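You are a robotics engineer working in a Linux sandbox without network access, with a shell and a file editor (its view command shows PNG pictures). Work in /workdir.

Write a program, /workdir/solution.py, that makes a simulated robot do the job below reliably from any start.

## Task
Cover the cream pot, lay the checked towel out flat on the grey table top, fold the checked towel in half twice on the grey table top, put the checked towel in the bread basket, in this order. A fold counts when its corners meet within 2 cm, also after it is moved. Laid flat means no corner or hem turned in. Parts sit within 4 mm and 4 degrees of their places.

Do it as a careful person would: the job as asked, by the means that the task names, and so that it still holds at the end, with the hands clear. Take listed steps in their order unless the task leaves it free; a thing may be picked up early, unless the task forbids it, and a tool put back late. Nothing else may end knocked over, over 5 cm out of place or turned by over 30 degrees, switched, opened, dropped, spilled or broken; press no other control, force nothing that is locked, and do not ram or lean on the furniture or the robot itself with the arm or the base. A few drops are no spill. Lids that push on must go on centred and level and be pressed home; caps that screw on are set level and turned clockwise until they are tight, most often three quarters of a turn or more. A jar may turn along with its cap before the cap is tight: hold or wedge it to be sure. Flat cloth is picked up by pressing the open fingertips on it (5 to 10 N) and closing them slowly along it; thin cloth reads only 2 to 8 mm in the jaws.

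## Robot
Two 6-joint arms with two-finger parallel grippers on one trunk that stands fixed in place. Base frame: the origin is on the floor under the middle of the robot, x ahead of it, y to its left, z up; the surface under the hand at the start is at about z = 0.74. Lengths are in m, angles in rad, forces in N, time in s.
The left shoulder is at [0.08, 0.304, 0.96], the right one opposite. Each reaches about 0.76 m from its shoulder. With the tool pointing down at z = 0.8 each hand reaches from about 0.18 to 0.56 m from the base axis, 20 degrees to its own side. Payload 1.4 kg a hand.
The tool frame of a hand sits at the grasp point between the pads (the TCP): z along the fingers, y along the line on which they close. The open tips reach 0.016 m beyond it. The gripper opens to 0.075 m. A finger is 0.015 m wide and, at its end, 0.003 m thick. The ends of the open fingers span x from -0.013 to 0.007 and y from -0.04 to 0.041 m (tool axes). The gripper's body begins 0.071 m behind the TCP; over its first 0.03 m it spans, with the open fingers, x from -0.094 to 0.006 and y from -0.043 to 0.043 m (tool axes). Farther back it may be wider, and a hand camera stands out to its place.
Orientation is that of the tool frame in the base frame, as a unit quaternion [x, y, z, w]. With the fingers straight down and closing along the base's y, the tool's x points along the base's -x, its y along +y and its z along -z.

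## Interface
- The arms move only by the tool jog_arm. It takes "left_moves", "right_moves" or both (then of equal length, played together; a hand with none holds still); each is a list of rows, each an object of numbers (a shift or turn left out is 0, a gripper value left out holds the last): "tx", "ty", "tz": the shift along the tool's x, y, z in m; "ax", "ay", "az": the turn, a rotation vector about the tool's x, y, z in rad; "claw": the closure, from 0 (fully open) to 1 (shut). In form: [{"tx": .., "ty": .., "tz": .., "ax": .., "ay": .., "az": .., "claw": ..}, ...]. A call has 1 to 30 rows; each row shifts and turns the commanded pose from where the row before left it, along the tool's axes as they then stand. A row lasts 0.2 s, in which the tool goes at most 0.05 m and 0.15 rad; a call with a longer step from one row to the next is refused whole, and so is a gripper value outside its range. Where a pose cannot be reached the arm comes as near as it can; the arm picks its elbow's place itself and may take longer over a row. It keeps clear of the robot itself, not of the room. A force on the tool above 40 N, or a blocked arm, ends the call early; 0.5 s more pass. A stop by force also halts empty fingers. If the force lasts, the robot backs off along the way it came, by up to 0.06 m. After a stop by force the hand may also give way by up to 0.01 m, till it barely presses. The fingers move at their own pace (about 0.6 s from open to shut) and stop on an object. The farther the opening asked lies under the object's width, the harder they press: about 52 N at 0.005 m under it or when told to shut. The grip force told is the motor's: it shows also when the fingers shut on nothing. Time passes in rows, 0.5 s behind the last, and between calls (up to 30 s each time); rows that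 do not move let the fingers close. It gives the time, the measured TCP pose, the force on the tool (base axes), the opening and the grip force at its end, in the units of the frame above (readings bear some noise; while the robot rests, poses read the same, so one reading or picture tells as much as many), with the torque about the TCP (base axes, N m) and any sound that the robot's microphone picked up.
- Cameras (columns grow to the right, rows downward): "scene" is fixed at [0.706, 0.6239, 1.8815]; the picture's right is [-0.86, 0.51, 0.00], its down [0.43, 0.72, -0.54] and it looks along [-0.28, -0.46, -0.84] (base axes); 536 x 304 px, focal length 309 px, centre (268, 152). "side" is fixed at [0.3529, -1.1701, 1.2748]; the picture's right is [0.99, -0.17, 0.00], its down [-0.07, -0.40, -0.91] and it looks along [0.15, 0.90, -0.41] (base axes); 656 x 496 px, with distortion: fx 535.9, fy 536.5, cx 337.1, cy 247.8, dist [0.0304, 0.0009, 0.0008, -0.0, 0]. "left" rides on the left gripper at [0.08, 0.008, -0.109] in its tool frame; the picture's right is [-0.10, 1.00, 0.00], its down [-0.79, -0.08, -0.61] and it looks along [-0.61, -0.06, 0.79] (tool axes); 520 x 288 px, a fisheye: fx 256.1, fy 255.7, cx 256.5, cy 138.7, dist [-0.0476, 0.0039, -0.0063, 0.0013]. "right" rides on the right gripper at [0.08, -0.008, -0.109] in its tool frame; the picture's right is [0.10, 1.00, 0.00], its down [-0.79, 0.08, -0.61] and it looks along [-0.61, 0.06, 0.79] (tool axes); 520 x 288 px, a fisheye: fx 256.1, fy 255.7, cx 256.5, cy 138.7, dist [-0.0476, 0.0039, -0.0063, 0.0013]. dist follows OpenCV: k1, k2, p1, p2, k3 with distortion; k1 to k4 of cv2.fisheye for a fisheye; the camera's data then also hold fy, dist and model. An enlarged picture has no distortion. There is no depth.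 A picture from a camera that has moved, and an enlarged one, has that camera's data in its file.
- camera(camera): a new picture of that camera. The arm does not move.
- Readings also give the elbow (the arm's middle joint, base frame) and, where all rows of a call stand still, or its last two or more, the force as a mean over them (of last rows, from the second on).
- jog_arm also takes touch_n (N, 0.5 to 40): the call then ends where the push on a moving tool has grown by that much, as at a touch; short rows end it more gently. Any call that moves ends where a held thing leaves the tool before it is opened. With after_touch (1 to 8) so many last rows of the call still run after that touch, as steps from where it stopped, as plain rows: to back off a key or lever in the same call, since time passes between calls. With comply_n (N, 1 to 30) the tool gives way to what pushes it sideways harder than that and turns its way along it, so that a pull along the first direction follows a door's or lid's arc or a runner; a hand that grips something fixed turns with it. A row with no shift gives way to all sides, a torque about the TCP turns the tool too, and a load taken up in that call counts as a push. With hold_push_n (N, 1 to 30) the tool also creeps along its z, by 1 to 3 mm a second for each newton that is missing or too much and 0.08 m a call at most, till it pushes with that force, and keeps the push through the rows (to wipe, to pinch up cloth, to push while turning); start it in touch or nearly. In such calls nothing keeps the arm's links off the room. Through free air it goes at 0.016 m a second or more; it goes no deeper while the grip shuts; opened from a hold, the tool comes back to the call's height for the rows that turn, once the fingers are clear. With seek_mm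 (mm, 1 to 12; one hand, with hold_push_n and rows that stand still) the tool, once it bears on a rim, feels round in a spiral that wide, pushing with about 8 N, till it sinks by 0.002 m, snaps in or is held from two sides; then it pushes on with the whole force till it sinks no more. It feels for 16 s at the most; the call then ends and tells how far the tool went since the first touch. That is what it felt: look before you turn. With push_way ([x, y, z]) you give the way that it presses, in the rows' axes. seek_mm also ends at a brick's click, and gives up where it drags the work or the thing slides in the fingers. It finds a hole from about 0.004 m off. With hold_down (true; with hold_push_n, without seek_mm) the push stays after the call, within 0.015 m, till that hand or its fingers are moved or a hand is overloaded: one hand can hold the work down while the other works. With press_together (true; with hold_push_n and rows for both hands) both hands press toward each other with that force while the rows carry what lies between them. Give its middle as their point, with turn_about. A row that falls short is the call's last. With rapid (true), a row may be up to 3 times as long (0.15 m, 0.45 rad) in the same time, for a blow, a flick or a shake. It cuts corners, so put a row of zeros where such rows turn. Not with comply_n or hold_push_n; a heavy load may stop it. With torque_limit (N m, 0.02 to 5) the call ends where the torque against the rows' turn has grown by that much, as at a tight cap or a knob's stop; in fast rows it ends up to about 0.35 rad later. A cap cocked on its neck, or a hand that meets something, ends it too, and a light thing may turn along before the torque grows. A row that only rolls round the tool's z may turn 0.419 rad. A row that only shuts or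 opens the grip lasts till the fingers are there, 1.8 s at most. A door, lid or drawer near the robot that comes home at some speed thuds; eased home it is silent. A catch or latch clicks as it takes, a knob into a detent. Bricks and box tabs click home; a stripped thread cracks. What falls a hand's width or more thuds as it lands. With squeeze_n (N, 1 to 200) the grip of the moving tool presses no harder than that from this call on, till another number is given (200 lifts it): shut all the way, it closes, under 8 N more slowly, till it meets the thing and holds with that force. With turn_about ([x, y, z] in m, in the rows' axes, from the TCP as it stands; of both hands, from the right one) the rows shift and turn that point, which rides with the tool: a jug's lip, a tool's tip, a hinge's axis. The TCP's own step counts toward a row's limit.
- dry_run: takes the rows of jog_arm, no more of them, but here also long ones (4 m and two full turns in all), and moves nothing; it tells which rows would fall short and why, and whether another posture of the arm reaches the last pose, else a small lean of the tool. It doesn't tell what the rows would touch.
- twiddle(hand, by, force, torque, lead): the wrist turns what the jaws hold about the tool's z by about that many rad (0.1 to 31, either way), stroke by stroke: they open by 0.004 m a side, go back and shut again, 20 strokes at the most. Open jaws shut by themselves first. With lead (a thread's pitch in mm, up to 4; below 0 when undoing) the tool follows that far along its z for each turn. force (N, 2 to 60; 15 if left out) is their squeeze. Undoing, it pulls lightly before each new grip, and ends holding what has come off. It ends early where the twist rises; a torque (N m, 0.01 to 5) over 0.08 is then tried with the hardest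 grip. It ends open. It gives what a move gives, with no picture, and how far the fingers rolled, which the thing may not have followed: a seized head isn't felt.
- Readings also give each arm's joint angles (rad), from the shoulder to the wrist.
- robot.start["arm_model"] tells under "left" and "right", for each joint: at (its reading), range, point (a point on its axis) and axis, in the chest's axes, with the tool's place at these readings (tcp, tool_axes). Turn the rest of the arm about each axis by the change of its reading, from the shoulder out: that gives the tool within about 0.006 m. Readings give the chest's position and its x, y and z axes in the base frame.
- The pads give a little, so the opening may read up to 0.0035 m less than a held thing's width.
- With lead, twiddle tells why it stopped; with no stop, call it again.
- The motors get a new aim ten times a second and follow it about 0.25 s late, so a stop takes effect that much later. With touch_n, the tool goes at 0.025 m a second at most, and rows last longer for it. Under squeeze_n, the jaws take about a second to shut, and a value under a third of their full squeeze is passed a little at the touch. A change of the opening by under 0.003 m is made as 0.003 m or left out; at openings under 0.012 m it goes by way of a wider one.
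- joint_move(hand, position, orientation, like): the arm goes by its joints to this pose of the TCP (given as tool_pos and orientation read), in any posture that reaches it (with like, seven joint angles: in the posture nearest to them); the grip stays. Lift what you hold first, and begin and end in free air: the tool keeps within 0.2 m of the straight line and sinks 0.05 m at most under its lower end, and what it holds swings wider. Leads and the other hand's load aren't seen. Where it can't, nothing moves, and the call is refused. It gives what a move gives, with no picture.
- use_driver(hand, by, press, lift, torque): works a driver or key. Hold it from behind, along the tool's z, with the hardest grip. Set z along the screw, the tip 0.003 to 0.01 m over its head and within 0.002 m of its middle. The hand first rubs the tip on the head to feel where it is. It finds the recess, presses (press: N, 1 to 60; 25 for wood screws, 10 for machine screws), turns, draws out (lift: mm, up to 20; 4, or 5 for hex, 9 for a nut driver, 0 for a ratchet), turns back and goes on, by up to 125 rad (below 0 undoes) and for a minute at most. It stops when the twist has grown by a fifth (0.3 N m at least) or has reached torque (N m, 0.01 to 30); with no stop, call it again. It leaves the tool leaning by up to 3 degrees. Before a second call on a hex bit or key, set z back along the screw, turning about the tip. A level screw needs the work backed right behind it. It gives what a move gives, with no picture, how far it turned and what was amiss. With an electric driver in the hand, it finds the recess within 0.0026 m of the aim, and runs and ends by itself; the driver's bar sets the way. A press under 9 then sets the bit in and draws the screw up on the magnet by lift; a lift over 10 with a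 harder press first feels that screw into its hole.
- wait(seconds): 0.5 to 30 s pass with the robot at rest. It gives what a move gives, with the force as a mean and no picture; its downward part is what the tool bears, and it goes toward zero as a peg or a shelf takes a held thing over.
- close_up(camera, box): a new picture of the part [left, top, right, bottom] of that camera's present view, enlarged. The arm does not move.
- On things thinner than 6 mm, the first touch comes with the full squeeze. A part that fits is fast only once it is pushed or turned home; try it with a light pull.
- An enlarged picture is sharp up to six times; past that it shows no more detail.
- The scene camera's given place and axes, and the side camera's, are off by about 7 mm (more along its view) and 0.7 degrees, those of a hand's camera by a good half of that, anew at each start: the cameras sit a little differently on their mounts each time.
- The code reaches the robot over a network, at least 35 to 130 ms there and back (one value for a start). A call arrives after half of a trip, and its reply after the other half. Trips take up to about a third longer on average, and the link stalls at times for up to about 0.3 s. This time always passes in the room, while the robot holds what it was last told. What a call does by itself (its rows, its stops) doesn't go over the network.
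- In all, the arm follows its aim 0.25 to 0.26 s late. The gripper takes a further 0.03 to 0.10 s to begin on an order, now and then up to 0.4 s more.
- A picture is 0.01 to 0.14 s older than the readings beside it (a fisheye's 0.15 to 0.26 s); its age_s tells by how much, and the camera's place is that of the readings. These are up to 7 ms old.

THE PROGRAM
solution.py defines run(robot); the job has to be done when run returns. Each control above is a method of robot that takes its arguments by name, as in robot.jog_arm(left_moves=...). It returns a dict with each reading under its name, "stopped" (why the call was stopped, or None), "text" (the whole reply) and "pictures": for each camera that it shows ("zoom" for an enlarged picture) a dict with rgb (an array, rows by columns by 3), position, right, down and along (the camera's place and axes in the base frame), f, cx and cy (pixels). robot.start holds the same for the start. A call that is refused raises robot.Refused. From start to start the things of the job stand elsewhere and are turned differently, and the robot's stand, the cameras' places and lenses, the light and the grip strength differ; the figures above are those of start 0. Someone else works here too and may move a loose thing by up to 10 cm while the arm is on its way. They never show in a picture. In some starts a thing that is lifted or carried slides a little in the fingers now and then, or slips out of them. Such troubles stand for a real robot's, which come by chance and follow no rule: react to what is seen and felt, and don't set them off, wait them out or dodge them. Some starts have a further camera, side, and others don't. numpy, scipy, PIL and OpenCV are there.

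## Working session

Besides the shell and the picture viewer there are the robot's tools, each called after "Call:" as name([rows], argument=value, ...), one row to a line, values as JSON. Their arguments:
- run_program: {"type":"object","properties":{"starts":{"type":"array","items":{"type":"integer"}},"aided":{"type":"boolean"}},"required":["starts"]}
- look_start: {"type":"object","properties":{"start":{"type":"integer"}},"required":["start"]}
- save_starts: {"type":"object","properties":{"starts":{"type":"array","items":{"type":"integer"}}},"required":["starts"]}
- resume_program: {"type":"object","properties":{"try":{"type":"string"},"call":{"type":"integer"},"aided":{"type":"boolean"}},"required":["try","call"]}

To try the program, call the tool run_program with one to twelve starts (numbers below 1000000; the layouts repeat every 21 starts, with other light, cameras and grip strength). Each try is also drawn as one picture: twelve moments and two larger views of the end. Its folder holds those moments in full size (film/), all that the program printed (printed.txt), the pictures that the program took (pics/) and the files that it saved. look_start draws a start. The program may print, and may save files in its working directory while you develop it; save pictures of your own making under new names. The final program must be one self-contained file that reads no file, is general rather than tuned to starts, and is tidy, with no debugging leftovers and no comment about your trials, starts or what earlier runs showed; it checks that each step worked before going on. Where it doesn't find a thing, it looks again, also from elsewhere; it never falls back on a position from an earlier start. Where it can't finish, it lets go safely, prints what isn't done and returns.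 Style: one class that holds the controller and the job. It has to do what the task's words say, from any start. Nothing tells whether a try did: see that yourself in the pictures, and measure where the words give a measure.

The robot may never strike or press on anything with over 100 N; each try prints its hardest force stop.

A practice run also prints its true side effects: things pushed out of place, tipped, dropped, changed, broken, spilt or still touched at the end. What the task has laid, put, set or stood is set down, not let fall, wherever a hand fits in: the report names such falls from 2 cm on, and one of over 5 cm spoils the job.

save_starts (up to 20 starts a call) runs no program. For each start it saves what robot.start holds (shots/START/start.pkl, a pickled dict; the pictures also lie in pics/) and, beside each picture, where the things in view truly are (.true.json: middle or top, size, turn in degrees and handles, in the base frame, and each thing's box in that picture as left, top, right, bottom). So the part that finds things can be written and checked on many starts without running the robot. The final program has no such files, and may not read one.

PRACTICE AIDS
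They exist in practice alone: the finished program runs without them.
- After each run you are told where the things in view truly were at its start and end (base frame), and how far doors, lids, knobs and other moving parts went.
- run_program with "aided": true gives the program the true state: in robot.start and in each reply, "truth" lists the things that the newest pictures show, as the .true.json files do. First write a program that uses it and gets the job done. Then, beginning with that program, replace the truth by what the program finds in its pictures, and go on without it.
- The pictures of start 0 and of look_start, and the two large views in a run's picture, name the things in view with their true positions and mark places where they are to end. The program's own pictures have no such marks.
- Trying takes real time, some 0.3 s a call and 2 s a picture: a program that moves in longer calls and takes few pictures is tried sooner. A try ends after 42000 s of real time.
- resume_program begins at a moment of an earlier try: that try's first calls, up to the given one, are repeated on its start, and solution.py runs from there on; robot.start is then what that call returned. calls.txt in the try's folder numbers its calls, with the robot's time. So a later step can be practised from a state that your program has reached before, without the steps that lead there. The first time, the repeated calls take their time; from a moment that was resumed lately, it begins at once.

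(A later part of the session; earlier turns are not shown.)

```bash
cd /workdir; cat src/25_things.py src/30_sight.py
```

```text
    # ------------------------------------------------------------------ finding the table, the basket, the pot and its lid

    @staticmethod
    def blueness(view):
        logs = np.log(cv2.GaussianBlur(view["rgb"].astype(np.float32), (0, 0), 0.8) + 6)
        return logs[..., 2] - logs[..., 0]

    def blue_in(self, view, margin):
        """The pixels that are bluer than the grey things by a margin."""
        blue = self.blueness(view)
        lit = view["rgb"][..., 2] > 0.42 * np.median(view["rgb"][..., 2][abs(blue - 0.1) < 0.25])
        return lit & (blue > np.median(blue[abs(blue - 0.1) < 0.25]) + margin)

    def mapped(self, view, values, height):
        """A picture's values laid on the map at some height, and where the picture shows the map at all."""
        pixels = project(view, at_height(GRID, height)).astype(np.float32)
        seen = cv2.remap(1 - self.hidden(view), pixels, None, cv2.INTER_NEAREST) > 0
        return cv2.remap(values.astype(np.float32), pixels, None, cv2.INTER_LINEAR, borderMode=cv2.BORDER_REPLICATE), seen

    def find_rectangle(self, views, height, half, belongs, guess, reach):
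        """Middle and turn of a rectangle, and how well it shows.

        belongs tells, from 0 to 1, which points are of it, given their blueness and lightness beside the table's.
        """
        votes, weights = 0, 0.2
        for view in views:
            blue, seen = self.mapped(view, self.blueness(view), height)
            light = self.mapped(view, np.log(view["rgb"].mean(2) + 6), height)[0]
            bare = seen & (norm(GRID - [0.5, 0.05]) < 0.2) & (abs(blue - 0.15) < 0.35)
            if bare.sum() > 500:
                weight = seen * (0.3 / norm(at_height(GRID, height) - view["position"]))
                vote = belongs(blue - np.median(blue[bare]), light - np.median(light[bare]))
                # What stands high enlarges a thing in some views, so a vote against counts more.
                weight *= 2 - 1.5 * vote
                votes, weights = votes + weight * (2 * vote - 1), weights + weight
        sides = np.repeat(1j**np.arange(4), 24)
        outline = sides * (1 + 1j * np.tile(np.linspace(-0.85, 0.85, 24), 4))
        outline = outline.real * half[0] + 1j * outline.imag * half[1]
        best, lever = np.array(guess, float), np.array([1, 1, 1 / max(half)])
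        for step in (0.02, 0.005, 0.001):
            blurred = ndimage.gaussian_filter(votes / weights, (0.4 * step + 0.002) / CELL)
            poses = best + np.array(list(itertools.product(*(np.arange(-far, far + 1e-6, size) for far, size in zip(reach, step * lever)))))
            scores = 0
            for sign in (1, -1):
                points = poses[:, :1] + 1j * poses[:, 1:2] + np.exp(1j * poses[:, 2:]) * (outline - sign * (step + 0.004) * sides)
                scores += sign * on_map(blurred, np.stack([points.real, points.imag], -1)).mean(1) / 2
            best, reach = poses[scores.argmax()], 1.2 * step * lever
        return best, scores.max()

    def find_table(self, views):
        pose, shown = self.find_rectangle(views, TABLE_Z, TABLE_HALF, lambda blue, light: np.exp(-(blue / 0.11)**2 - (light / 0.9)**4), [0.6, 0, 0], [0.2, 0.5, 1])
        self.table_middle, self.table_turn = pose[:2], pose[2]
        self.note("table", pose, round(shown, 2))
        return shown > 0.1

    def find_wooden(self, views, height, half, guess, reach):
        """A wooden rectangle's pose, its corners on the table, and whether it shows."""
        pose, shown = self.find_rectangle(views, height, half, lambda blue, _: np.clip(-2 * blue - 0.3, 0, 1), np.r_[guess, self.table_turn], reach)
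        return pose, self.on_table(pose[:2] + (SIGNS * half) @ np.array([way(pose[2]), across(way(pose[2]))])), shown > 0.15

    def find_basket(self, views):
        pose, corners, shows = self.find_wooden(views, BASKET_TOP, BASKET_HALF, self.spot(-0.05, 0), [0.25, 0.5, 0.8])
        self.note("basket", pose, shows)
        if shows:
            self.basket, self.basket_edge = pose, corners[:, 1].max()
        return shows

    def find_board(self, views):
        pose, corners, shows = self.find_wooden(views, TABLE_Z + 0.006, BOARD_HALF, self.pot[:2], [0.06, 0.1, 0.45])
        self.board = pose if shows else np.r_[self.pot[:2] + BOARD_HALF[1] / 2 * across(way(self.table_turn)), self.table_turn]
        self.board_edge = corners[:, 0].min() if shows else self.on_table(self.pot)[0] - BOARD_HALF[0]
        self.note("board", pose, self.board_edge, shows)

    def agreed(self, views, masks, height, radius):
        """How well the views agree, for each point of the map, that a disc at some height lies within their masks."""
        maps = [self.mapped(view, mask, height) for view, mask in zip(views, masks)]
        share = sum(values * seen for values, seen in maps) / np.maximum(sum(seen for _, seen in maps), 2)
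        return cv2.filter2D(share**2, -1, disc(radius) / disc(radius).sum())

    def blue_things(self, views):
        """Rough poses of the pot and of its lid, from where all views agree on solid blue or on cream within blue."""
        blues = [self.blue_in(view, 0.35) for view in views]
        solids = [blue.astype(np.uint8) for blue in blues]
        for solid in solids:
            for contour in cv2.findContours(solid, cv2.RETR_EXTERNAL, cv2.CHAIN_APPROX_SIMPLE)[0]:
                cv2.fillConvexPoly(solid, cv2.convexHull(contour), 1)
        low, high = (self.agreed(views, solids, height, 0.028) for height in (TABLE_Z + 0.017, POT_RIM - 0.012))
        cream = low * self.agreed(views, [solid & ~blue for solid, blue in zip(solids, blues)], POT_RIM - 0.008, 0.016)
        is_open = cream.max() > 0.15
        best = np.unravel_index((low * high + 3 * is_open * cream).argmax(), low.shape)
        pot = np.r_[GRID[best], POT_RIM, 0, 0]
        if high[best] < 0.15:
            return None, None
        if not is_open:
            return pot, pot.copy()
        others = [solid & ~silhouette(view, round_body(POT, pot)) for view, solid in zip(views, solids)]
        low = self.agreed(views, others, TABLE_Z + 0.017, 0.028) * (norm(GRID - pot[:2]) > 0.06)
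        self.note("blue", pot[:2], GRID.reshape(-1, 2)[low.argmax()], np.array([high[best], cream.max(), low.max()]))
        return pot, np.r_[GRID.reshape(-1, 2)[low.argmax()], TABLE_Z + 0.013, 0, 0] if low.max() > 0.3 else None

    def fit_round(self, views, shape, guess, tilting, rising=0.01, cover=None):
        """Fit a round blue thing to its outlines. Returns its pose and the share of the outlines that fits.

        The first ring shows badly, so an outline counts only where another ring is outermost.
        tilting and rising tell how unsure the guess is; cover holds the points of a thing in front.
        """
        ways = way(np.linspace(0, 2 * np.pi, 48, endpoint=False))
        spread = np.r_[0.02, 0.02, rising, tilting, tilting, [0.002 * (len(views) > 1)] * 3 * len(views)]
        scales = [view["f"] / norm(view["position"] - guess[:3]) for view in views]
        covers = [self.hidden(view) > 0 if cover is None else ndimage.binary_dilation(silhouette(view, cover), iterations=6) for view in views]
        masks = []
        for view, covered in zip(views, covers):
            patches = ndimage.label(ndimage.binary_opening(self.blue_in(view, 0.27) & ~covered, iterations=2))[0]
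            inside = patches[silhouette(view, round_body(shape, guess))]
            masks.append((patches > 0) & np.isin(patches, np.flatnonzero(np.bincount(inside) > 0.03 * len(inside))))

        def bodies(errors):
            return round_body(shape, guess + (errors * spread)[:5]) + (errors * spread)[5:].reshape(-1, 1, 1, 3)

        def misses(errors):
            return np.concatenate([((project(view, body) @ ways).max((0, 1)) - bound)[usable] / scale
                                   for view, body, scale, (bound, usable) in zip(views, bodies(errors), scales, bounds)])

        def cost(errors, margin):
            miss = misses(errors)
            return np.r_[np.sign(miss) * np.sqrt(np.log1p((6 * miss / margin)**2)), errors]

        errors = np.zeros(len(spread))
        for margin in (0.015, 0.012, 0.008, 0.005, 0.003):
            bounds = []
            for view, mask, covered, body, scale in zip(views, masks, covers, bodies(errors), scales):
                blot = np.argwhere(mask & (ndimage.distance_transform_edt(~silhouette(view, body)) < margin * scale))[:, ::-1]
                if len(blot) < 100:
                    return guess, 0.0
                pixels = project(view, body).reshape(-1, 2)
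                outermost = (pixels @ ways).argmax(0)
                in_sight = ndimage.map_coordinates(ndimage.binary_erosion(~covered, iterations=3), pixels[outermost].T[::-1], order=0)
                bounds.append(((blot @ ways).max(0) + 0.5, in_sight & (outermost >= body.shape[1])))
            errors = least_squares(cost, errors, args=(margin,), max_nfev=15).x
        return guess + (errors * spread)[:5], (abs(misses(errors)) < 0.0012).sum() / max(len(misses(errors)), 14 * len(views))

    # ------------------------------------------------------------------ seeing the towel

    def hidden(self, view, for_cloth=False):
        """The pixels of a hand's view that show its own gripper or, when looking for cloth, the pot."""
        height, width = view["rgb"].shape[:2]
        if view["camera"] not in HANDS:
            return np.zeros((height, width), np.uint8)
        position, axes = view["tool"]
        lines = sight_lines(view, np.stack(np.meshgrid(np.arange(width), np.arange(height)), -1)) @ view["axes"].T @ axes
        lens = (view["position"] - position) @ axes
        hits = lens + lines * (FINGERTIP[2] - lens[2]) / np.maximum(lines[..., 2:], 0.01)
        back, aside = 0.01 - hits[..., 0], abs(hits[..., 1]) - view["opening"] / 2
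        mask = ((back > 0) & (aside > -0.004 - 0.1 * back) & (aside < 0.009 + 1.25 * back) | (back > 0.09)).astype(np.uint8)
        if for_cloth and (self.pot[:3] - view["position"]) @ view["axes"][:, 2] > 0.06:
            mask |= silhouette(view, round_body(((0.046, -0.06), (0.046, 0.01), (0.02, 0.04)), self.pot))
        return mask

    def from_above(self, views):
        """A map of the table's log colours, less those of its bare top, and where they were seen."""
        points = at_height(GRID, TABLE_Z)
        inside = (abs(self.on_table(GRID)) < TABLE_HALF + 0.03).all(-1)
        colours, nearest = np.zeros(points.shape, np.float32), np.full(inside.shape, 0.8)
        for view in views:
            pixels = project(view, points).astype(np.float32)
            logs = np.log(cv2.GaussianBlur(view["rgb"].astype(np.float32), (0, 0), 1.2) + 6)
            logs = cv2.remap(logs, pixels, None, cv2.INTER_LINEAR, borderMode=cv2.BORDER_REPLICATE)
            seen = inside & (cv2.remap(1 - self.hidden(view, True), pixels, None, cv2.INTER_NEAREST) > 0)
            seen &= logs.max(-1) > np.median(logs[seen]) - 0.9
            blue = logs[..., 2] - logs[..., 0]
            change = cv2.blur(abs(blue - cv2.blur(blue, (15, 15))), (9, 9))
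            bare = seen & (change <= np.percentile(change[seen], 15))
            distance = norm(points - view["position"])
            better = seen & (distance < nearest)
            colours[better], nearest[better] = logs[better] - np.median(logs[bare], axis=0), distance[better]
        return colours, nearest < 0.8

    def towel_in(self, views):
        """The towel's outline on the map, with its area, its corners and the lie of its checks."""
        colours, seen = self.from_above(views)
        tint, blue = colours @ [0.75, -2, 1.25], colours @ [-1, 0, 1]
        stripes = cv2.morphologyEx(((tint > 0.05) & (blue > 0.02)).astype(np.uint8), cv2.MORPH_OPEN, disc(0.002))
        white = (blue < -0.04) & (blue > -0.3) & (colours[..., 0] > -0.1) & (cv2.dilate(stripes, disc(0.016)) > 0)
        top = (abs(self.on_table(GRID)) < TABLE_HALF - 0.003).all(-1)
        mask = (cv2.morphologyEx(stripes * top, cv2.MORPH_CLOSE, disc(0.014)) | white) * top
        mask = cv2.morphologyEx(cv2.morphologyEx(mask, cv2.MORPH_CLOSE, disc(0.004)), cv2.MORPH_OPEN, disc(0.002))
        labels = ndimage.label(ndimage.binary_fill_holes(mask))[0]
        votes = np.bincount(labels[(blue > 0.3) & (labels > 0)], minlength=1)
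        if votes.max() < 40:
            raise RuntimeError("the towel is not in view")
        mask = labels == votes.argmax()
        along, both, aside = (ndimage.gaussian_filter(np.clip(tint, -0.1, 0.3), 2.5, order) for order in ((2, 0), (1, 1), (0, 2)))
        bend = (along - aside + 2j * both) * mask
        weave = ndimage.gaussian_filter(bend**2, 6) / (ndimage.gaussian_filter(abs(bend)**2, 6) + 1e-7)
        towel = SimpleNamespace(mask=mask, seen=seen, colours=colours, blue=blue, weave=weave, points=GRID[mask],
                                area=mask.sum() * CELL**2 / (TOWEL_LONG * TOWEL_SHORT))
        towel.corners = self.corners_of(towel)
        return towel

    def corners_of(self, towel):
        """The points of an outline, each with its tip, the way into the cloth and how like a hemmed corner it is."""
        window = disc(0.03).astype(np.float32)
        share = cv2.filter2D((towel.mask | ~towel.seen).astype(np.float32), -1, window / window.sum())
        share = np.where(towel.mask & ~ndimage.binary_erosion(towel.mask), share, 1)
        corners = []
        for index in np.argwhere((share < 0.39) & (share == ndimage.minimum_filter(share, 21))):
            tip = GRID[tuple(index)]
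            inward = unit(towel.points[norm(towel.points - tip) < 0.04].mean(0) - tip)
            weave = on_map(towel.weave, tip + np.outer([0.025, 0.04, 0.055], inward)).mean()
            likeness = -(weave * np.exp(-4j * bearing(inward))).real - 10 * max(abs(share[tuple(index)] - 0.26) - 0.02, 0)
            free = self.off_basket(tip) > 0.025 and (abs(self.on_table(tip + 0.02 * inward)) < TABLE_HALF).all()
            if free and all(norm(corner.tip - tip) > 0.02 for corner in corners):
                corners.append(SimpleNamespace(tip=tip, inward=inward, likeness=likeness))
        return corners

    def overlook(self, aside=None):
        """Look across the working part of the table, each hand from its own side."""
        aside, views = self.centre if aside is None else aside, []
        limits = self.on_table(np.array([[0.4, -0.46], [0.4, 0.48]]))[:, 1]
        for lean in (-0.05, 0.33):
            self.move({hand: [self.raised(hand), self.station(hand, -0.19, np.clip(aside + 0.22 * SIDE[hand], *limits), 0.3, -1.4 * SIDE[hand], lean)]
                       for hand in HANDS}, claw=0, rest=2)
            views += [self.look(hand, WIDE_BOX) for hand in HANDS]
        return self.towel_in(views)

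    def view_down(self, hand, point, distance=0.2):
        """A hand's wide picture of the table round a point."""
        self.regard(hand, at_height(point, TABLE_Z), distance)
        return self.look(hand, WIDE_BOX)

    def find_towel(self):
        """Look for the towel on the working part of the table and, failing that, in the basket and farther out."""
        with contextlib.suppress(RuntimeError):
            return self.overlook()
        views = []
        for hand, point in (("right", self.basket), ("right", self.spot(0, 0)), ("left", self.spot(0.05, 0.35))):
            self.park(OTHER[hand])
            views.append(self.view_down(hand, point, 0.25))
        return self.towel_in(views)

    @staticmethod
    def outermost(towel, points, direction):
        """The one of some points of the towel that lies farthest in a direction, taken as a corner."""
        tip = points[(points @ direction).argmax()]
        return SimpleNamespace(tip=tip, inward=unit(towel.points[norm(towel.points - tip) < 0.04].mean(0) - tip), likeness=0)

    def same_corner(self, towel, corner):
        """A corner as a new look at the towel shows it."""
        found = [seen for seen in towel.corners if norm(seen.tip - corner.tip) < 0.05]
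        if found:
            return min(found, key=lambda seen: norm(seen.tip - corner.tip))
        near = towel.points[norm(towel.points - corner.tip) < 0.08]
        if len(near) < 200:
            raise RuntimeError("the corner is not where it was")
        return self.outermost(towel, near, -corner.inward)

    @staticmethod
    def rectangle_of(towel):
        """The corners of the rectangle round the towel, and how far the cloth stays off each."""
        box = cv2.boxPoints(cv2.minAreaRect(towel.points.astype(np.float32))).astype(float)
        return box, np.array([norm(towel.points - corner).min() for corner in box])
```

```bash
cd /workdir; cat src/35_lid.py; cat src/devtail.py; cat build.sh v.sh
```

```text
    # ------------------------------------------------------------------ covering the pot

    def inspect_pot(self, hand):
        """Look at the pot and its lid from three sides and measure their poses. Tells whether both were found."""
        views, middle = [], (self.pot + self.lid)[:3] / 2
        for swing in (-0.6, 0.6, 0):
            self.regard(hand, middle, 0.13, swing)
            views.append(self.look_at(hand, middle, 0.07 + norm(self.pot[:2] - self.lid[:2]) * 0.6))
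        pot, lid = self.blue_things(views)
        if lid is None:
            return False
        if lid[2] < POT_RIM:
            (pot, pot_fits), (lid, lid_fits) = self.fit_round(views, POT, pot, 0.001), self.fit_round(views, LID, lid, 0.2)
            lid_fits *= lid[2] < POT_RIM - 0.025
        else:
            pot = self.pot if norm(self.pot[:2] - pot[:2]) < 0.04 else pot
            (lid, lid_fits), pot_fits = self.fit_round(views, LID_ON_POT, pot, 0.2), 1
        self.note("inspected", pot, lid, round(pot_fits, 2), round(lid_fits, 2))
        if min(pot_fits, lid_fits) > 0.6 and abs(pot[2] - POT_RIM) < 0.012 and norm(lid[3:]) < 0.5:
            self.pot, self.lid = pot, lid
            return True
        return False

    def covered(self):
        return norm(self.lid[:2] - self.pot[:2]) < 0.013 and abs(self.lid[2] - self.pot[2]) < 0.007 and norm(self.lid[3:]) < 0.07

    def knob_place(self, hand, lid, lean, back=0.0):
        """The place at which the pads close on the knob, with the fingers leaning by so much against the lid's axis."""
        heading = bearing(lid[:2] - SHOULDER[hand][:2])
        place = np.r_[lid[:3] + turn([*lid[3:], 0]) @ (KNOB * UP), heading, lean - lid[3:] @ across(way(heading)), lid[3:] @ way(heading)]
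        place[:3] += axes_at(place) @ [0.004, 0, 0.01 - back]
        return place

    def take_lid(self, hand):
        """Grip the lid by its knob and lift it. Returns the fingers' lean against it and its place in the tool's axes."""
        for _ in range(3):
            demands = ((self.lid, 4), (self.pot + [0, 0, 0.02, 0, 0], 2))
            lean = min(np.arange(0.5, 1.01, 0.025), key=lambda lean: lean + sum(
                weight * (self.orientation(hand, self.knob_place(hand, pose, lean - 0.025), 0) is None) for pose, weight in demands))
            place = self.knob_place(hand, self.lid, lean, 0.04)
            self.move({hand: [shifted(place, rise=0.03), place]}, pace=0.03, claw=0.3)
            self.settle([hand])
            view = self.look_at(hand, self.lid, 0.08)
            lid, fits = self.fit_round([view], LID if self.lid[2] < POT_RIM - 0.015 else LID_ON_POT, self.lid, 0.02)
            self.note("lid near", lid, round(fits, 2), round(lean, 2))
            # The towel may hide the rim from here; then it is enough that the knob shows where it was.
            if fits < 0.7 and self.blue_in(view, 0.27)[silhouette(view, round_body(LID[-2:], self.lid))].mean() > 0.7:
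                break
            moved = norm(lid[:3] - self.lid[:3])
            if fits < 0.7 or moved > 0.03:
                raise RuntimeError("the lid is not where it was")
            self.lid = lid
            if moved < 0.008:
                break
        self.move({hand: [self.knob_place(hand, self.lid, lean)]}, pace=0.012)
        self.settle([hand], 0.0015)
        self.grip([hand], 0)
        self.note("lid grip", self.opening(hand), self.fingertips(hand) - self.place[hand][:3])
        position, axes = self.pose(hand)
        self.lift([hand], 0.03, pace=0.015)
        if not 0.016 < self.opening(hand) < 0.025:
            raise RuntimeError("the jaws do not hold the knob")
        return lean, (self.lid[:3] - position) @ axes * [1, 0, 1]

    def set_lid(self, hand, lean, held, bias):
        """Measure the lid in the jaws, hold it over the pot, measure the pot under it and ease it down."""
        def place_for(point):
            place = np.r_[point, bearing(point - SHOULDER[hand]), lean, 0]
            axes = self.orientation(hand, place)
            place[:3] += (axes_at(place) if axes is None else axes) @ (FINGERTIP - held)
            return place

        def held_pose():
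            position, axes = self.pose(hand)
            return np.r_[position + axes @ held, 0, 0]

        aside = across(unit(self.pot[:2] - SHOULDER[hand][:2]))
        place = place_for(self.pot[:3] + np.r_[np.copysign(0.095, aside @ (self.lid - self.pot)[:2]) * aside, 0.03])
        self.move({hand: [shifted(self.place[hand], rise=max(place[2] - self.place[hand][2], 0)), place]}, pace=0.03, rest=2)
        lid, fits = self.fit_round([self.look_at(hand, held_pose(), 0.06)], LID_IN_HAND, held_pose(), 0.02)
        self.note("lid held", lid, round(fits, 2), (lid - held_pose())[:3] @ self.pose(hand)[1])
        if fits < 0.5 or self.opening(hand) < 0.01:
            raise RuntimeError("the lid has slipped")
        held = held + (lid - held_pose())[:3] @ self.pose(hand)[1]
        for _ in range(3):
            seat = place_for(self.pot[:3] + np.r_[bias, 0])
            self.move({hand: [shifted(seat, rise=0.037), shifted(seat, rise=0.027)]}, pace=0.02)
            self.settle([hand], 0.001, 2)
            pot, fits = self.fit_round([self.look_at(hand, self.pot, 0.065)], POT, self.pot, 0.001, 0.001, round_body(LID, held_pose()))
            self.note("pot near", pot, round(fits, 2), (pot - self.pot)[:3] * 1000)
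            moved = norm(pot - self.pot)
            if fits < (0.5 if moved > 0.005 else 0.1):
                raise RuntimeError("the pot is not where it was")
            self.pot = pot
            if moved < 0.005:
                break
        seat = place_for(self.pot[:3] + np.r_[bias, 0])
        for rise in (0.023, 0.02, 0.016, 0.012, 0.009, 0.006, 0.003, 0, -0.003):
            self.place[hand] = shifted(seat, rise=rise)
            self.settle([hand], 0, 1)
            self.note("lid down", (self.fingertips(hand) - seat[:3]) * 1000)
            if rise < 0.005 and self.fingertips(hand)[2] > self.place[hand][2] + 0.0045:
                break
        self.lid = self.pot.copy()

    def cover_pot(self):
        bias, home = np.zeros(2), None
        for _ in range(8):
            hand = min(HANDS, key=lambda hand: norm(self.lid[:3] - SHOULDER[hand]))
            self.park(OTHER[hand])
            if not self.inspect_pot(hand):
                self.search_pot(hand)
                continue
            if self.covered():
                return self.park(hand)
            if self.lid[2] > POT_RIM - 0.015:
                # A lid that catches on the rim has to go toward its low side.
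                bias = bias / 2 - 0.002 * unit(across(self.lid[3:]))
            else:
                home = self.lid
            try:
                self.set_lid(hand, *self.take_lid(hand), bias)
            except RuntimeError as setback:
                self.note("TROUBLE lid", setback)
                if self.holds(hand):
                    self.lid = self.lid if home is None else home
                    self.move({hand: [shifted(self.knob_place(hand, self.lid, self.place[hand][4]), rise=rise) for rise in (0.08, 0.002)]}, pace=0.02)
            self.take_stock(hand)
            self.grip([hand], 0.05)
            back = -0.04 * axes_at(self.place[hand])[:, 2]
            self.move({hand: [shifted(self.place[hand], back[:2], back[2] + 0.005)]}, pace=0.02)
        raise RuntimeError("the lid does not sit on the pot")

    def search_pot(self, hand):
        """Look for the pot and its lid from higher up and all round where they were."""
        views = [self.look("scene")]
        for swing in (-0.7, 0, 0.7):
            self.regard(hand, self.pot[:3], 0.2, swing)
            views.append(self.look(hand))
        pot, lid = self.blue_things(views)
        if lid is not None:
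            self.pot, self.lid = pot, lid


# ======== development harness
import pickle, sys, time, traceback
np.set_printoptions(precision=3, suppress=True, linewidth=200)
class Logged:
    def __init__(s, robot):
        s._r = robot; s.start = robot.start; s.Refused = robot.Refused; s.log = [('start', {}, robot.start)]; s.th = {}; s.t0 = time.time(); s.t = 0
        s.note(robot.start)
    def note(s, r):
        for t in r.get('truth', []): s.th[t['name']] = t
        s.t = r.get('time_s', s.t)
    def __getattr__(s, n):
        def f(**k):
            try: r = getattr(s._r, n)(**k)
            except s.Refused as e:
                s.say('REFUSED', n, list(k), str(e)[:200])
                if 'push_way' not in k: raise RuntimeError('refused')
                k.pop('push_way')
                try: r = getattr(s._r, n)(**k)
                except s.Refused: k.pop('hold_push_n'); r = getattr(s._r, n)(**k)
            s.log.append((n, k, r)); s.note(r)
            odd = [q + ': ' + str(v)[:150] for q, v in r.items() if 'reach' in q or q == 'stopped' and v or 'sound' in q or 'heard' in q]
            if odd: s.say('!!', *odd)
            return r
        return f
    def say(s, *a): print('[%d %.0fs %.0fr]' % (len(s.log) - 1, s.t, time.time() - s.t0), *a, flush=True)
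    def towel(s, tag=''):
        t = s.th.get('checked towel')
        if t: s.say(tag, 'towel', np.array(t['own_corners']).tolist(), t['lies_open'], t['top_z']); return np.array(t['own_corners'])
def dev_zoom(J, cam, P, rad):
    if cam not in J.robot.start.get('pictures', {}): v = J.look(cam)
    else: v = J.view_of(cam, J.robot.start['pictures'][cam])
    H, W = v['rgb'].shape[:2]; u = project(v, P); d = rad * v['f'] / norm(np.array(P) - v['position']); u = np.clip(u, 5, [W - 5, H - 5])
    return J.look(cam, [int(max(0, u[0] - d)), int(max(0, u[1] - d)), int(min(W, u[0] + d)), int(min(H, u[1] + d))])
def packed(log):
    pack = lambda p: {**p, 'rgb': cv2.imencode('.jpg', p['rgb'][..., ::-1], [cv2.IMWRITE_JPEG_QUALITY, 96, cv2.IMWRITE_JPEG_SAMPLING_FACTOR, cv2.IMWRITE_JPEG_SAMPLING_FACTOR_444])[1].tobytes()}
    return [(n, k, {**r, 'pictures': {c: pack(p) for c, p in r.get('pictures', {}).items()}}) for n, k, r in log]
def run(robot):
    out = sys.stdout; sys.stdout = open('out.txt', 'w'); R = Logged(robot)
    try: experiment(R)
    except Exception: traceback.print_exc(file=sys.stdout); print(traceback.format_exc()[-80:], file=out)
    finally: R.say('end'); sys.stdout.close(); sys.stdout = out; pickle.dump(packed(R.log), open('log.pkl', 'wb'))
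#!/bin/bash
cd /workdir; cat src/[0-9]*.py src/devtail.py "$@" > solution.py; python3 -m py_compile solution.py; date
#!/bin/bash
cd /workdir; echo "V=$2" > tmp/v.py; ./build.sh tmp/st.py tmp/base.py tmp/pp.py tmp/v.py $1
```

```bash
cd /workdir; cat src/40_towel.py
```

```text
    # ------------------------------------------------------------------ handling cloth

    def grasp_place(self, hand, point, along, leeway=1.2):
        """The place on the table whose jaws close most nearly across a direction, with little lean; None if out of reach."""
        outward = bearing(point - SHOULDER[hand][:2])
        choices = []
        for offset, flip, lean in itertools.product(np.arange(-12, 13) * 0.1, (0, np.pi), np.arange(-12, 19) * 0.05):
            roll = wrap(bearing(along) + flip + offset - outward)
            cost = 2 * abs(offset) + 0.7 * abs(lean) + 0.1 * abs(roll) + max(abs(roll) - 1.6, 0)
            if abs(offset) <= leeway and abs(roll) < JOINT_HIGH[5] + 0.3:
                choices.append((cost, outward + roll, lean))
        for _, heading, lean in sorted(choices):
            clear = outside(self.board, BOARD_HALF, point + np.outer([-0.028, 0.028], across(way(heading)))).min() > 0.006
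            if clear and all(self.orientation(hand, place_at(point, height, heading, lean), 0) is not None for height in (-0.035, 0.04)):
                return place_at(point, 0, heading, lean)
        return None

    def hover(self, places, width):
        """Bring the open hands over their places on the table."""
        if any(place is None for place in places.values()):
            raise RuntimeError("the towel lies out of reach")
        self.move({hand: [self.raised(hand), shifted(place, rise=0.11), shifted(place, rise=0.02)] for hand, place in places.items()},
                  claw=1 - width / FULL_OPENING)

    def press(self, places, within=0.0025, tries=2):
        """Set the fingertips down on the table from just over their places."""
        self.settle(places, within, tries)
        # The soft arm slides outward as it presses, so it aims a little toward its shoulder.
        self.nudge({hand: np.r_[0.005 * unit(SHOULDER[hand][:2] - place[:2]), -0.03] for hand, place in places.items()})

    def bear(self, paths, claw=None):
        """Follow poses while the fingertips press on the table with a steady force."""
        down = np.mean([-UP @ path[0][1] for path in paths.values()], 0)
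        self.follow(paths, claw, hold_push_n=8, push_way=unit(down).tolist())

    def unevenness(self, hand):
        """Which fingertip bears the load, from -1 to 1 along the line on which they close."""
        force, torque = (np.array(self.state[hand + key]) @ self.reading(hand)[1] for key in ("_force", "_ft_torque"))
        return np.clip((torque[0] + FINGERTIP[2] * force[1]) / min(force[2], -3) / (self.opening(hand) / 2 + 0.002), -1, 1)

    def level(self, hands):
        """Roll the pressing hands till both fingertips bear."""
        rolls = dict.fromkeys(hands, 0.0)
        for _ in range(4):
            paths = {}
            for hand, roll in rolls.items():
                position, axes = self.aimed[hand]
                rolled = axes @ turn([roll, 0, 0])
                paths[hand] = [(position + (axes - rolled) @ FINGERTIP, rolled)] * 2
            self.bear(paths)
            rolls = {hand: -0.016 * self.unevenness(hand) for hand in hands}
            if max(map(abs, rolls.values())) < 0.007:
                return

    def gather(self, places, width, rise):
        """Shut the pressing fingertips and lift them. Tells whether they caught cloth."""
        closure = 1 - width / FULL_OPENING
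        try:
            self.bear({hand: [self.aimed[hand]] * 3 for hand in places}, [closure, closure, 1])
            self.move({hand: [shifted(place, rise=rise)] for hand, place in places.items()}, pace=0.02)
        except RuntimeError:
            return False
        self.note("pinched", {hand: round(self.opening(hand), 4) for hand in places})
        return all(map(self.holds, places))

    def pinch(self, hand, place, width=FULL_OPENING):
        self.hover({hand: place}, width)
        self.press({hand: place})
        return self.gather({hand: place}, width, 0.05)

    def holds(self, hand):
        return 0.0011 < self.opening(hand) < 0.025

    def check_hold(self, hands):
        if not all(map(self.holds, hands)):
            raise RuntimeError("the towel has slipped from the jaws")

    def can_take(self, hand, corner):
        return self.grasp_place(hand, corner.tip + INSET * corner.inward, corner.inward, 0.9) is not None

    def corner_place(self, hand, corner, least=INSET):
        """The place for pinching a corner as near its tip as can be, and the opening for it."""
        for inset in least + np.arange(4) * 0.005:
            place = self.grasp_place(hand, corner.tip + inset * corner.inward, corner.inward)
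            if place is not None:
                return place, min(2 * inset + 0.01, FULL_OPENING)
        raise RuntimeError("the towel lies out of reach")

    def take_corner(self, hand, corner, least=INSET):
        """Look at a corner from close by and pinch it. Returns the corner as it looked."""
        for inset in least + np.array([0, 0.003, 0.009]):
            self.move({hand: [self.raised(hand), shifted(self.corner_place(hand, corner, inset)[0], rise=0.13)]}, claw=0, rest=2)
            corner = self.same_corner(self.towel_in([self.look(hand, WIDE_BOX)]), corner)
            self.note("corner", hand, corner.tip, round(corner.likeness, 2))
            if self.pinch(hand, *self.corner_place(hand, corner, inset)):
                self.backward[hand] = corner.inward @ way(self.place[hand][3]) < 0
                return corner
        raise RuntimeError("the jaws do not catch the corner")

    def take_hem(self, hem):
        """Pinch both corners of a hem, the first giving slack for the second."""
        first = max(HANDS, key=lambda hand: norm(hem.corners[hand].tip - SHOULDER[hand][:2]))
        second = OTHER[first]
        self.take_corner(first, hem.corners[first])
        self.move({first: [shifted(self.place[first], 0.025 * unit(hem.corners[second].tip - hem.corners[first].tip), -0.02)]})
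        self.take_corner(second, hem.corners[second])
        self.check_hold(HANDS)

    def let_go(self, hands, gap=0.045):
        """Open the jaws and draw the fingers back off the cloth."""
        self.settle(hands, 0.004, 1)
        self.note("setting", *hands)
        self.grip(hands, gap)
        backs = {hand: -0.045 * self.orientation(hand, self.place[hand])[:, 2] for hand in hands}
        self.move({hand: [shifted(self.place[hand], back[:2], back[2] + rise) for rise in (0, 0.06)] for hand, back in backs.items()}, pace=0.025)

    def give_up_hold(self, hand):
        """Open the jaws and take the hand away, first from the trunk if it is near."""
        self.grip([hand], FULL_OPENING)
        if self.place[hand][0] < 0.24:
            self.nudge({hand: np.array([0.03, 0, 0.01])})
        self.park(hand)

    def set_down(self, hand):
        """Lower what a hand trails onto the free part of the table and leave it there."""
        aside = np.clip(self.on_table(self.place[hand])[1], self.basket_edge + 0.15, TABLE_HALF[1] - 0.08)
        self.move({hand: [self.station(hand, self.lane, aside, 0.03)]})
        self.let_go([hand], 0.06)
        self.park(hand)

    def recover(self):
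        """After a setback: set down on the table what the hands hold, and take them clear."""
        holder = next((hand for hand in HANDS if self.holds(hand) and self.place[hand][2] > TABLE_Z + 0.08), None)
        for hand in HANDS:
            if hand != holder:
                self.give_up_hold(hand)
        if holder:
            self.trail_out(holder, CORNER_HANG)
            self.set_down(holder)

    # ------------------------------------------------------------------ laying the towel out flat

    def span_places(self, ahead, centre, height, apart, trailing=0.0):
        """Places of both hands with the towel between them; its corners point inward, or by an angle toward the robot."""
        places = {}
        for hand in HANDS:
            place = self.station(hand, ahead, centre + apart / 2 * SIDE[hand], height, SIDE[hand] * (np.pi * self.backward[hand] - np.pi / 2 - trailing))
            # The wrists reach high up only with the fingers leaning forward.
            place[4:] = np.interp(height, [0.1, 0.39], [0, 0.55]) * way(self.table_turn - place[3])
            places[hand] = place
        return places

    def stretch(self, most=0.6):
        """Hang the towel between the hands and draw them apart till it is taut, or so far at most. Returns how far apart they are."""
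        def distance():
            return norm(self.fingertips("left") - self.fingertips("right"))

        centre = min(self.centre, self.on_table(np.array([0.4, 0.1]))[1])
        apart = np.clip(distance() - 0.02, 0.3, most - 0.04)
        ends = self.span_places(-0.13, centre, 0.38, apart)
        middle = (self.place["left"][:2] + self.place["right"][:2] + ends["left"][:2] + ends["right"][:2]) / 4
        line = unit(unit(self.place["left"][:2] - self.place["right"][:2]) + across(way(self.table_turn)))
        self.move({hand: [place_at(middle + apart / 2 * SIDE[hand] * line, 0.24, (self.place[hand][3] + ends[hand][3]) / 2), ends[hand]]
                   for hand in HANDS}, pace=0.04)
        with contextlib.suppress(RuntimeError):
            self.move({hand: [place] for hand, place in self.span_places(-0.13, centre, 0.38, most).items()}, pace=0.012, touch_n=9)
        self.check_hold(HANDS)
        self.note("stretched", round(distance(), 3))
        return distance()

    def lay(self, apart, course, yaws=(0, 0)):
        """Swing the towel, hanging between both hands, through (ahead, height) pairs, one to a row; yaws are for the hands low and high."""
        centre = min(self.centre, TABLE_HALF[1] - 0.035 - apart / 2)
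        steps = [self.span_places(ahead, centre, height, apart - 0.01, np.interp(height, [0.04, 0.15], yaws)) for ahead, height in course]
        self.move({hand: [steps[0][hand]] for hand in HANDS}, pace=0.03, rest=5)
        self.check_hold(HANDS)
        self.note("hanging")
        self.move({hand: [step[hand] for step in steps[1:]] for hand in HANDS}, pace=0.148, rest=1, rapid=True)
        self.check_hold(HANDS)

    def lay_toward(self, apart):
        """Draw the hanging towel toward the robot, so that its lower hem stays behind and lies free."""
        self.lay(apart, [(self.board_edge - 0.013, 0.335), (-0.09, 0.29), (-0.19, 0.2), (-0.25, 0.11), (-0.25, 0.03)])

    def lay_away(self, apart, hang=HEM_HANG, yaws=(0.75, 0.6)):
        """Swing the hanging towel toward the robot and, while it trails, lay it out up to the board."""
        end = self.board_edge - 0.036
        back = max(end - 0.232, self.abreast(0.225))
        swing = [(0.24, hang + 0.08), (0.14, hang + 0.08), (0, hang + 0.08), (0.02, hang + 0.055), (0.06, hang - 0.03), (0.11, 0.55 * hang), (0.165, 0.3 * hang)]
        self.lay(apart, [(back + ahead, height) for ahead, height in swing] + [(end - 0.04, 0.045), (end - 0.018, 0.036), (end, 0.03)], yaws)

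    def trail_out(self, hand, hang):
        """Lift the towel, which hangs by so much from one hand, and trail it out along the table to that hand's side."""
        side, limit = SIDE[hand], TABLE_HALF[1] - 0.04
        tail = np.clip(self.on_table(np.array([0.4, -0.18 * side]))[1], self.basket_edge + 0.08, limit - 0.05)
        head = min(tail + 0.48 * side, limit)
        height = np.sqrt(max((hang - 0.04)**2 - (head - tail)**2, 0.08**2))
        self.move({hand: [np.r_[self.place[hand][:2], max(self.place[hand][2], TABLE_Z + 0.3), self.place[hand][3:]],
                          self.station(hand, self.lane, tail + 0.1 * side, hang + 0.03), self.station(hand, self.lane, tail, hang + 0.03),
                          self.station(hand, self.lane, tail + 0.08 * side, hang - 0.025), self.station(hand, self.lane, head, height)]})
        return head

    def draw_out(self, hand, hang):
        """Trail the towel out with one hand and find its tail with the other."""
        other = OTHER[hand]
        head = self.trail_out(hand, hang)
        self.check_hold([hand])
        self.move({other: [self.station(other, self.lane - 0.08, head - 0.44 * SIDE[hand], 0.3, 0)]}, claw=0, rest=2)
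        towel = self.towel_in([self.look(other, WIDE_BOX)])
        self.note("shot", "tail")
        return self.outermost(towel, towel.points, SIDE[other] * across(way(self.table_turn)))

    def take_heap(self, hand, towel):
        """Pinch the towel somewhere near its middle."""
        for aside in (0.05, -0.05, 0):
            towel = self.towel_in([self.view_down(hand, towel.points.mean(0))])
            depth = ndimage.distance_transform_edt(towel.mask)[towel.mask] * CELL
            points = towel.points[depth > min(0.045, 0.8 * depth.max())]
            point = points[norm(points - towel.points.mean(0) - [0, aside]).argmin()]
            if self.pinch(hand, self.grasp_place(hand, point, point - SHOULDER[hand][:2])):
                return
        raise RuntimeError("the jaws do not catch the towel")

    def take_any_corner(self, towel, doubt):
        """Take a corner that shows, or else draw the towel out till one does. Returns the hand that has it."""
        def nearer(point):
            return "left" if point[1] > -0.02 else "right"

        corners = [corner for corner in towel.corners if corner.likeness > 0.3 + doubt and self.can_take(nearer(corner.tip), corner)]
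        corner = max(corners, key=lambda corner: corner.likeness, default=None)
        hand = nearer(corner.tip if corner else towel.points.mean(0) + [0, 0.1])
        self.park(OTHER[hand])
        if corner is None:
            self.take_heap(hand, towel)
            corner = self.draw_out(hand, HEAP_HANG)
            self.set_down(hand)
            hand = OTHER[hand]
        self.take_corner(hand, corner)
        return hand

    def take_apex(self, hand, apart):
        """Lay down the stretched towel and move one hand on to the corner that trails on its side."""
        side, held = SIDE[hand], OTHER[hand]
        self.lay_away(apart, np.interp(apart, [HEM_SPAN, DIAGONAL_SPAN], [HEM_HANG - 0.03, DIAGONAL_HANG]), (0, 0))
        self.let_go([hand])
        over = self.station(hand, max(-0.24, self.abreast(0.28)), self.on_table(self.place[held])[1] + 0.5 * side, 0.28, -1.2 * side)
        self.move({hand: [self.raised(hand), over]}, claw=0, rest=2)
        towel = self.towel_in([self.look(hand, WIDE_BOX)])
        self.note("shot", "apex")
        beyond = towel.points[norm(towel.points - self.place[held][:2]) > 0.34]
        if not len(beyond):
            raise RuntimeError("the towel's corner is not in view")
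        return self.take_corner(hand, self.same_corner(towel, self.outermost(towel, beyond, -way(self.table_turn - 0.35 * side))))

    def open_up(self, held):
        """From a corner in one hand, change holds till a long hem is stretched between both. Returns how far apart they are."""
        apart = 0.0
        for _ in range(5):
            hand = OTHER[held]
            if apart < LEAST_SPAN:
                self.give_up_hold(hand)
                self.take_corner(hand, self.draw_out(held, CORNER_HANG))
                apart = self.stretch()
            likeness, apart = self.take_apex(hand, apart).likeness, self.stretch()
            if LEAST_SPAN < apart < HEM_SPAN:
                return apart
            # A tail is often tucked under, so the hand that surely has a corner keeps it.
            held, apart = (hand, apart) if likeness > 0.4 else (held, 0.0)
        raise RuntimeError("the towel does not open")

    def long_hems(self, towel):
        """Pairs of corners between which a long hem lies on top, the likeliest first."""
        hems = []
        for pair in itertools.combinations(towel.corners, 2):
            left, right = sorted(pair, key=lambda corner: -self.on_table(corner.tip)[1])
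            length, along = norm(left.tip - right.tip), unit(left.tip - right.tip)
            inward = across(along) * np.sign(across(along) @ (left.inward + right.inward))
            strip = np.linspace(left.tip - 0.04 * along, right.tip + 0.04 * along, 30) + 0.025 * inward
            aligned = (on_map(towel.weave * towel.mask, strip) * np.exp(-4j * bearing(along))).real.mean()
            score = aligned - 4 * abs(length - TOWEL_LONG) + 0.15 * (left.likeness + right.likeness)
            if score > 0.3 and -0.11 < length - TOWEL_LONG < 0.03 and self.can_take("left", left) and self.can_take("right", right):
                hems.append(SimpleNamespace(score=score, corners={"left": left, "right": right}, far=inward @ way(self.table_turn) < 0,
                                            clean=min(left.likeness, right.likeness) > 0.3 and length > TOWEL_LONG - 0.03))
        return sorted(hems, key=lambda hem: -hem.score)

    def side_corners(self, towel, sign):
        """The towel's two far corners or, with sign -1, its two near ones, each under the hand on its side."""
        ahead = way(self.table_turn)
        return {hand: self.outermost(towel, towel.points, sign * ahead + SIDE[hand] * across(ahead)) for hand in HANDS}

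    def is_flat(self, towel):
        """Whether the towel shows its whole size and its hems their whole length."""
        far, near = self.side_corners(towel, 1), self.side_corners(towel, -1)
        ring = np.array([corner.tip for corner in (far["left"], far["right"], near["right"], near["left"])])
        short = [TOWEL_LONG, TOWEL_SHORT] * 2 - norm(ring - np.roll(ring, -1, 0))
        self.note("flat?", round(towel.area, 3), short, self.rectangle_of(towel)[1], self.on_table(ring)[:, 0])
        return towel.area > 0.98 and abs(short).max() < 0.02

    def smooth(self, towel):
        """Drag the near ends of the towel's sides out with a fingertip each. Tells whether any lagged."""
        far, near = self.side_corners(towel, 1), self.side_corners(towel, -1)
        hem, places, drags = far["left"].tip - far["right"].tip, {}, {}
        if towel.area < 0.8 or abs(norm(hem) - TOWEL_LONG) > 0.03 or not all(
                any(norm(corner.tip - end.tip) < 0.02 for corner in towel.corners) for end in near.values()):
            return False
        for hand, corner in near.items():
            back, inward = across(unit(hem)), -SIDE[hand] * unit(hem)
            home = far[hand].tip + (TOWEL_SHORT + 0.006) * back
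            side = way(bearing(corner.inward) + SIDE[hand] * np.pi / 4)
            for up in np.arange(0.03, 0.11, 0.01) if 0.014 < norm(home - corner.tip) < 0.11 else ():
                start = corner.tip + up * side - 0.025 * SIDE[hand] * across(side)
                drag = home - up * back + 0.025 * inward - start
                drag += 0.006 * unit(drag)
                place = self.grasp_place(hand, start + drag, back)
                if place is not None and (abs(self.on_table(place)) < TABLE_HALF - 0.012).all():
                    places[hand], drags[hand] = shifted(place, -drag), np.r_[drag, 0]
                    break
        if places:
            self.note("smooth", {hand: (places[hand], drags[hand]) for hand in places})
            self.hover(places, 0)
            self.press(places, 0.004, 1)
            self.bear({hand: [(self.aimed[hand][0] + share * drag, self.aimed[hand][1]) for share in np.r_[0, np.linspace(0, 1, 10), 1]]
                       for hand, drag in drags.items()})
            self.note("dragged", {hand: (self.fingertips(hand) - places[hand][:3], self.state[hand + "_force"]) for hand in places})
            for hand in places:
                self.take_stock(hand)
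            self.lift(places, 0.06)
        return bool(places)

    def flatten(self):
        """Lay the towel toward the robot, which frees its far hem, and out again by that hem, till it lies flat."""
        swings, strokes, setbacks = 1, 0, 0
        for _ in range(30):
            towel = self.find_towel()
            self.note("laid")
            if self.is_flat(towel):
                return towel
            hems = self.long_hems(towel) if setbacks < 2 else []
            ready = [hem for hem in hems if hem.far and hem.clean and (swings == 0 or swings < 3 and towel.area > 0.85)]
            self.note("ROUND", round(towel.area, 2), [(round(hem.score, 2), hem.far, hem.clean) for hem in hems], [round(c.likeness, 2) for c in towel.corners])
            try:
                strokes = (strokes + 1) * (strokes < 2 and self.smooth(towel))
                if strokes:
                    continue
                if hems:
                    self.take_hem((ready or hems)[0])
                    hand, apart = "right", self.stretch(HEM_SPAN)
                else:
                    hand, apart = self.take_any_corner(towel, 0.4 * setbacks), 0.0
                if apart < LEAST_SPAN:
                    ready, apart = [], self.open_up(hand)
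                self.note("LAY", round(apart, 3), "away" if ready else "toward")
                (self.lay_away if ready else self.lay_toward)(apart)
                self.let_go(HANDS)
                # Hems on a towel that shows only half its size may be those of two layers.
                swings, setbacks = (swings + 1) * bool(ready), (setbacks + 1) * (bool(hems) and towel.area < 0.56)
            except SETBACKS as setback:
                self.note("TROUBLE", setback)
                setbacks += 1
                self.recover()
        raise RuntimeError("the towel does not lie flat")
```

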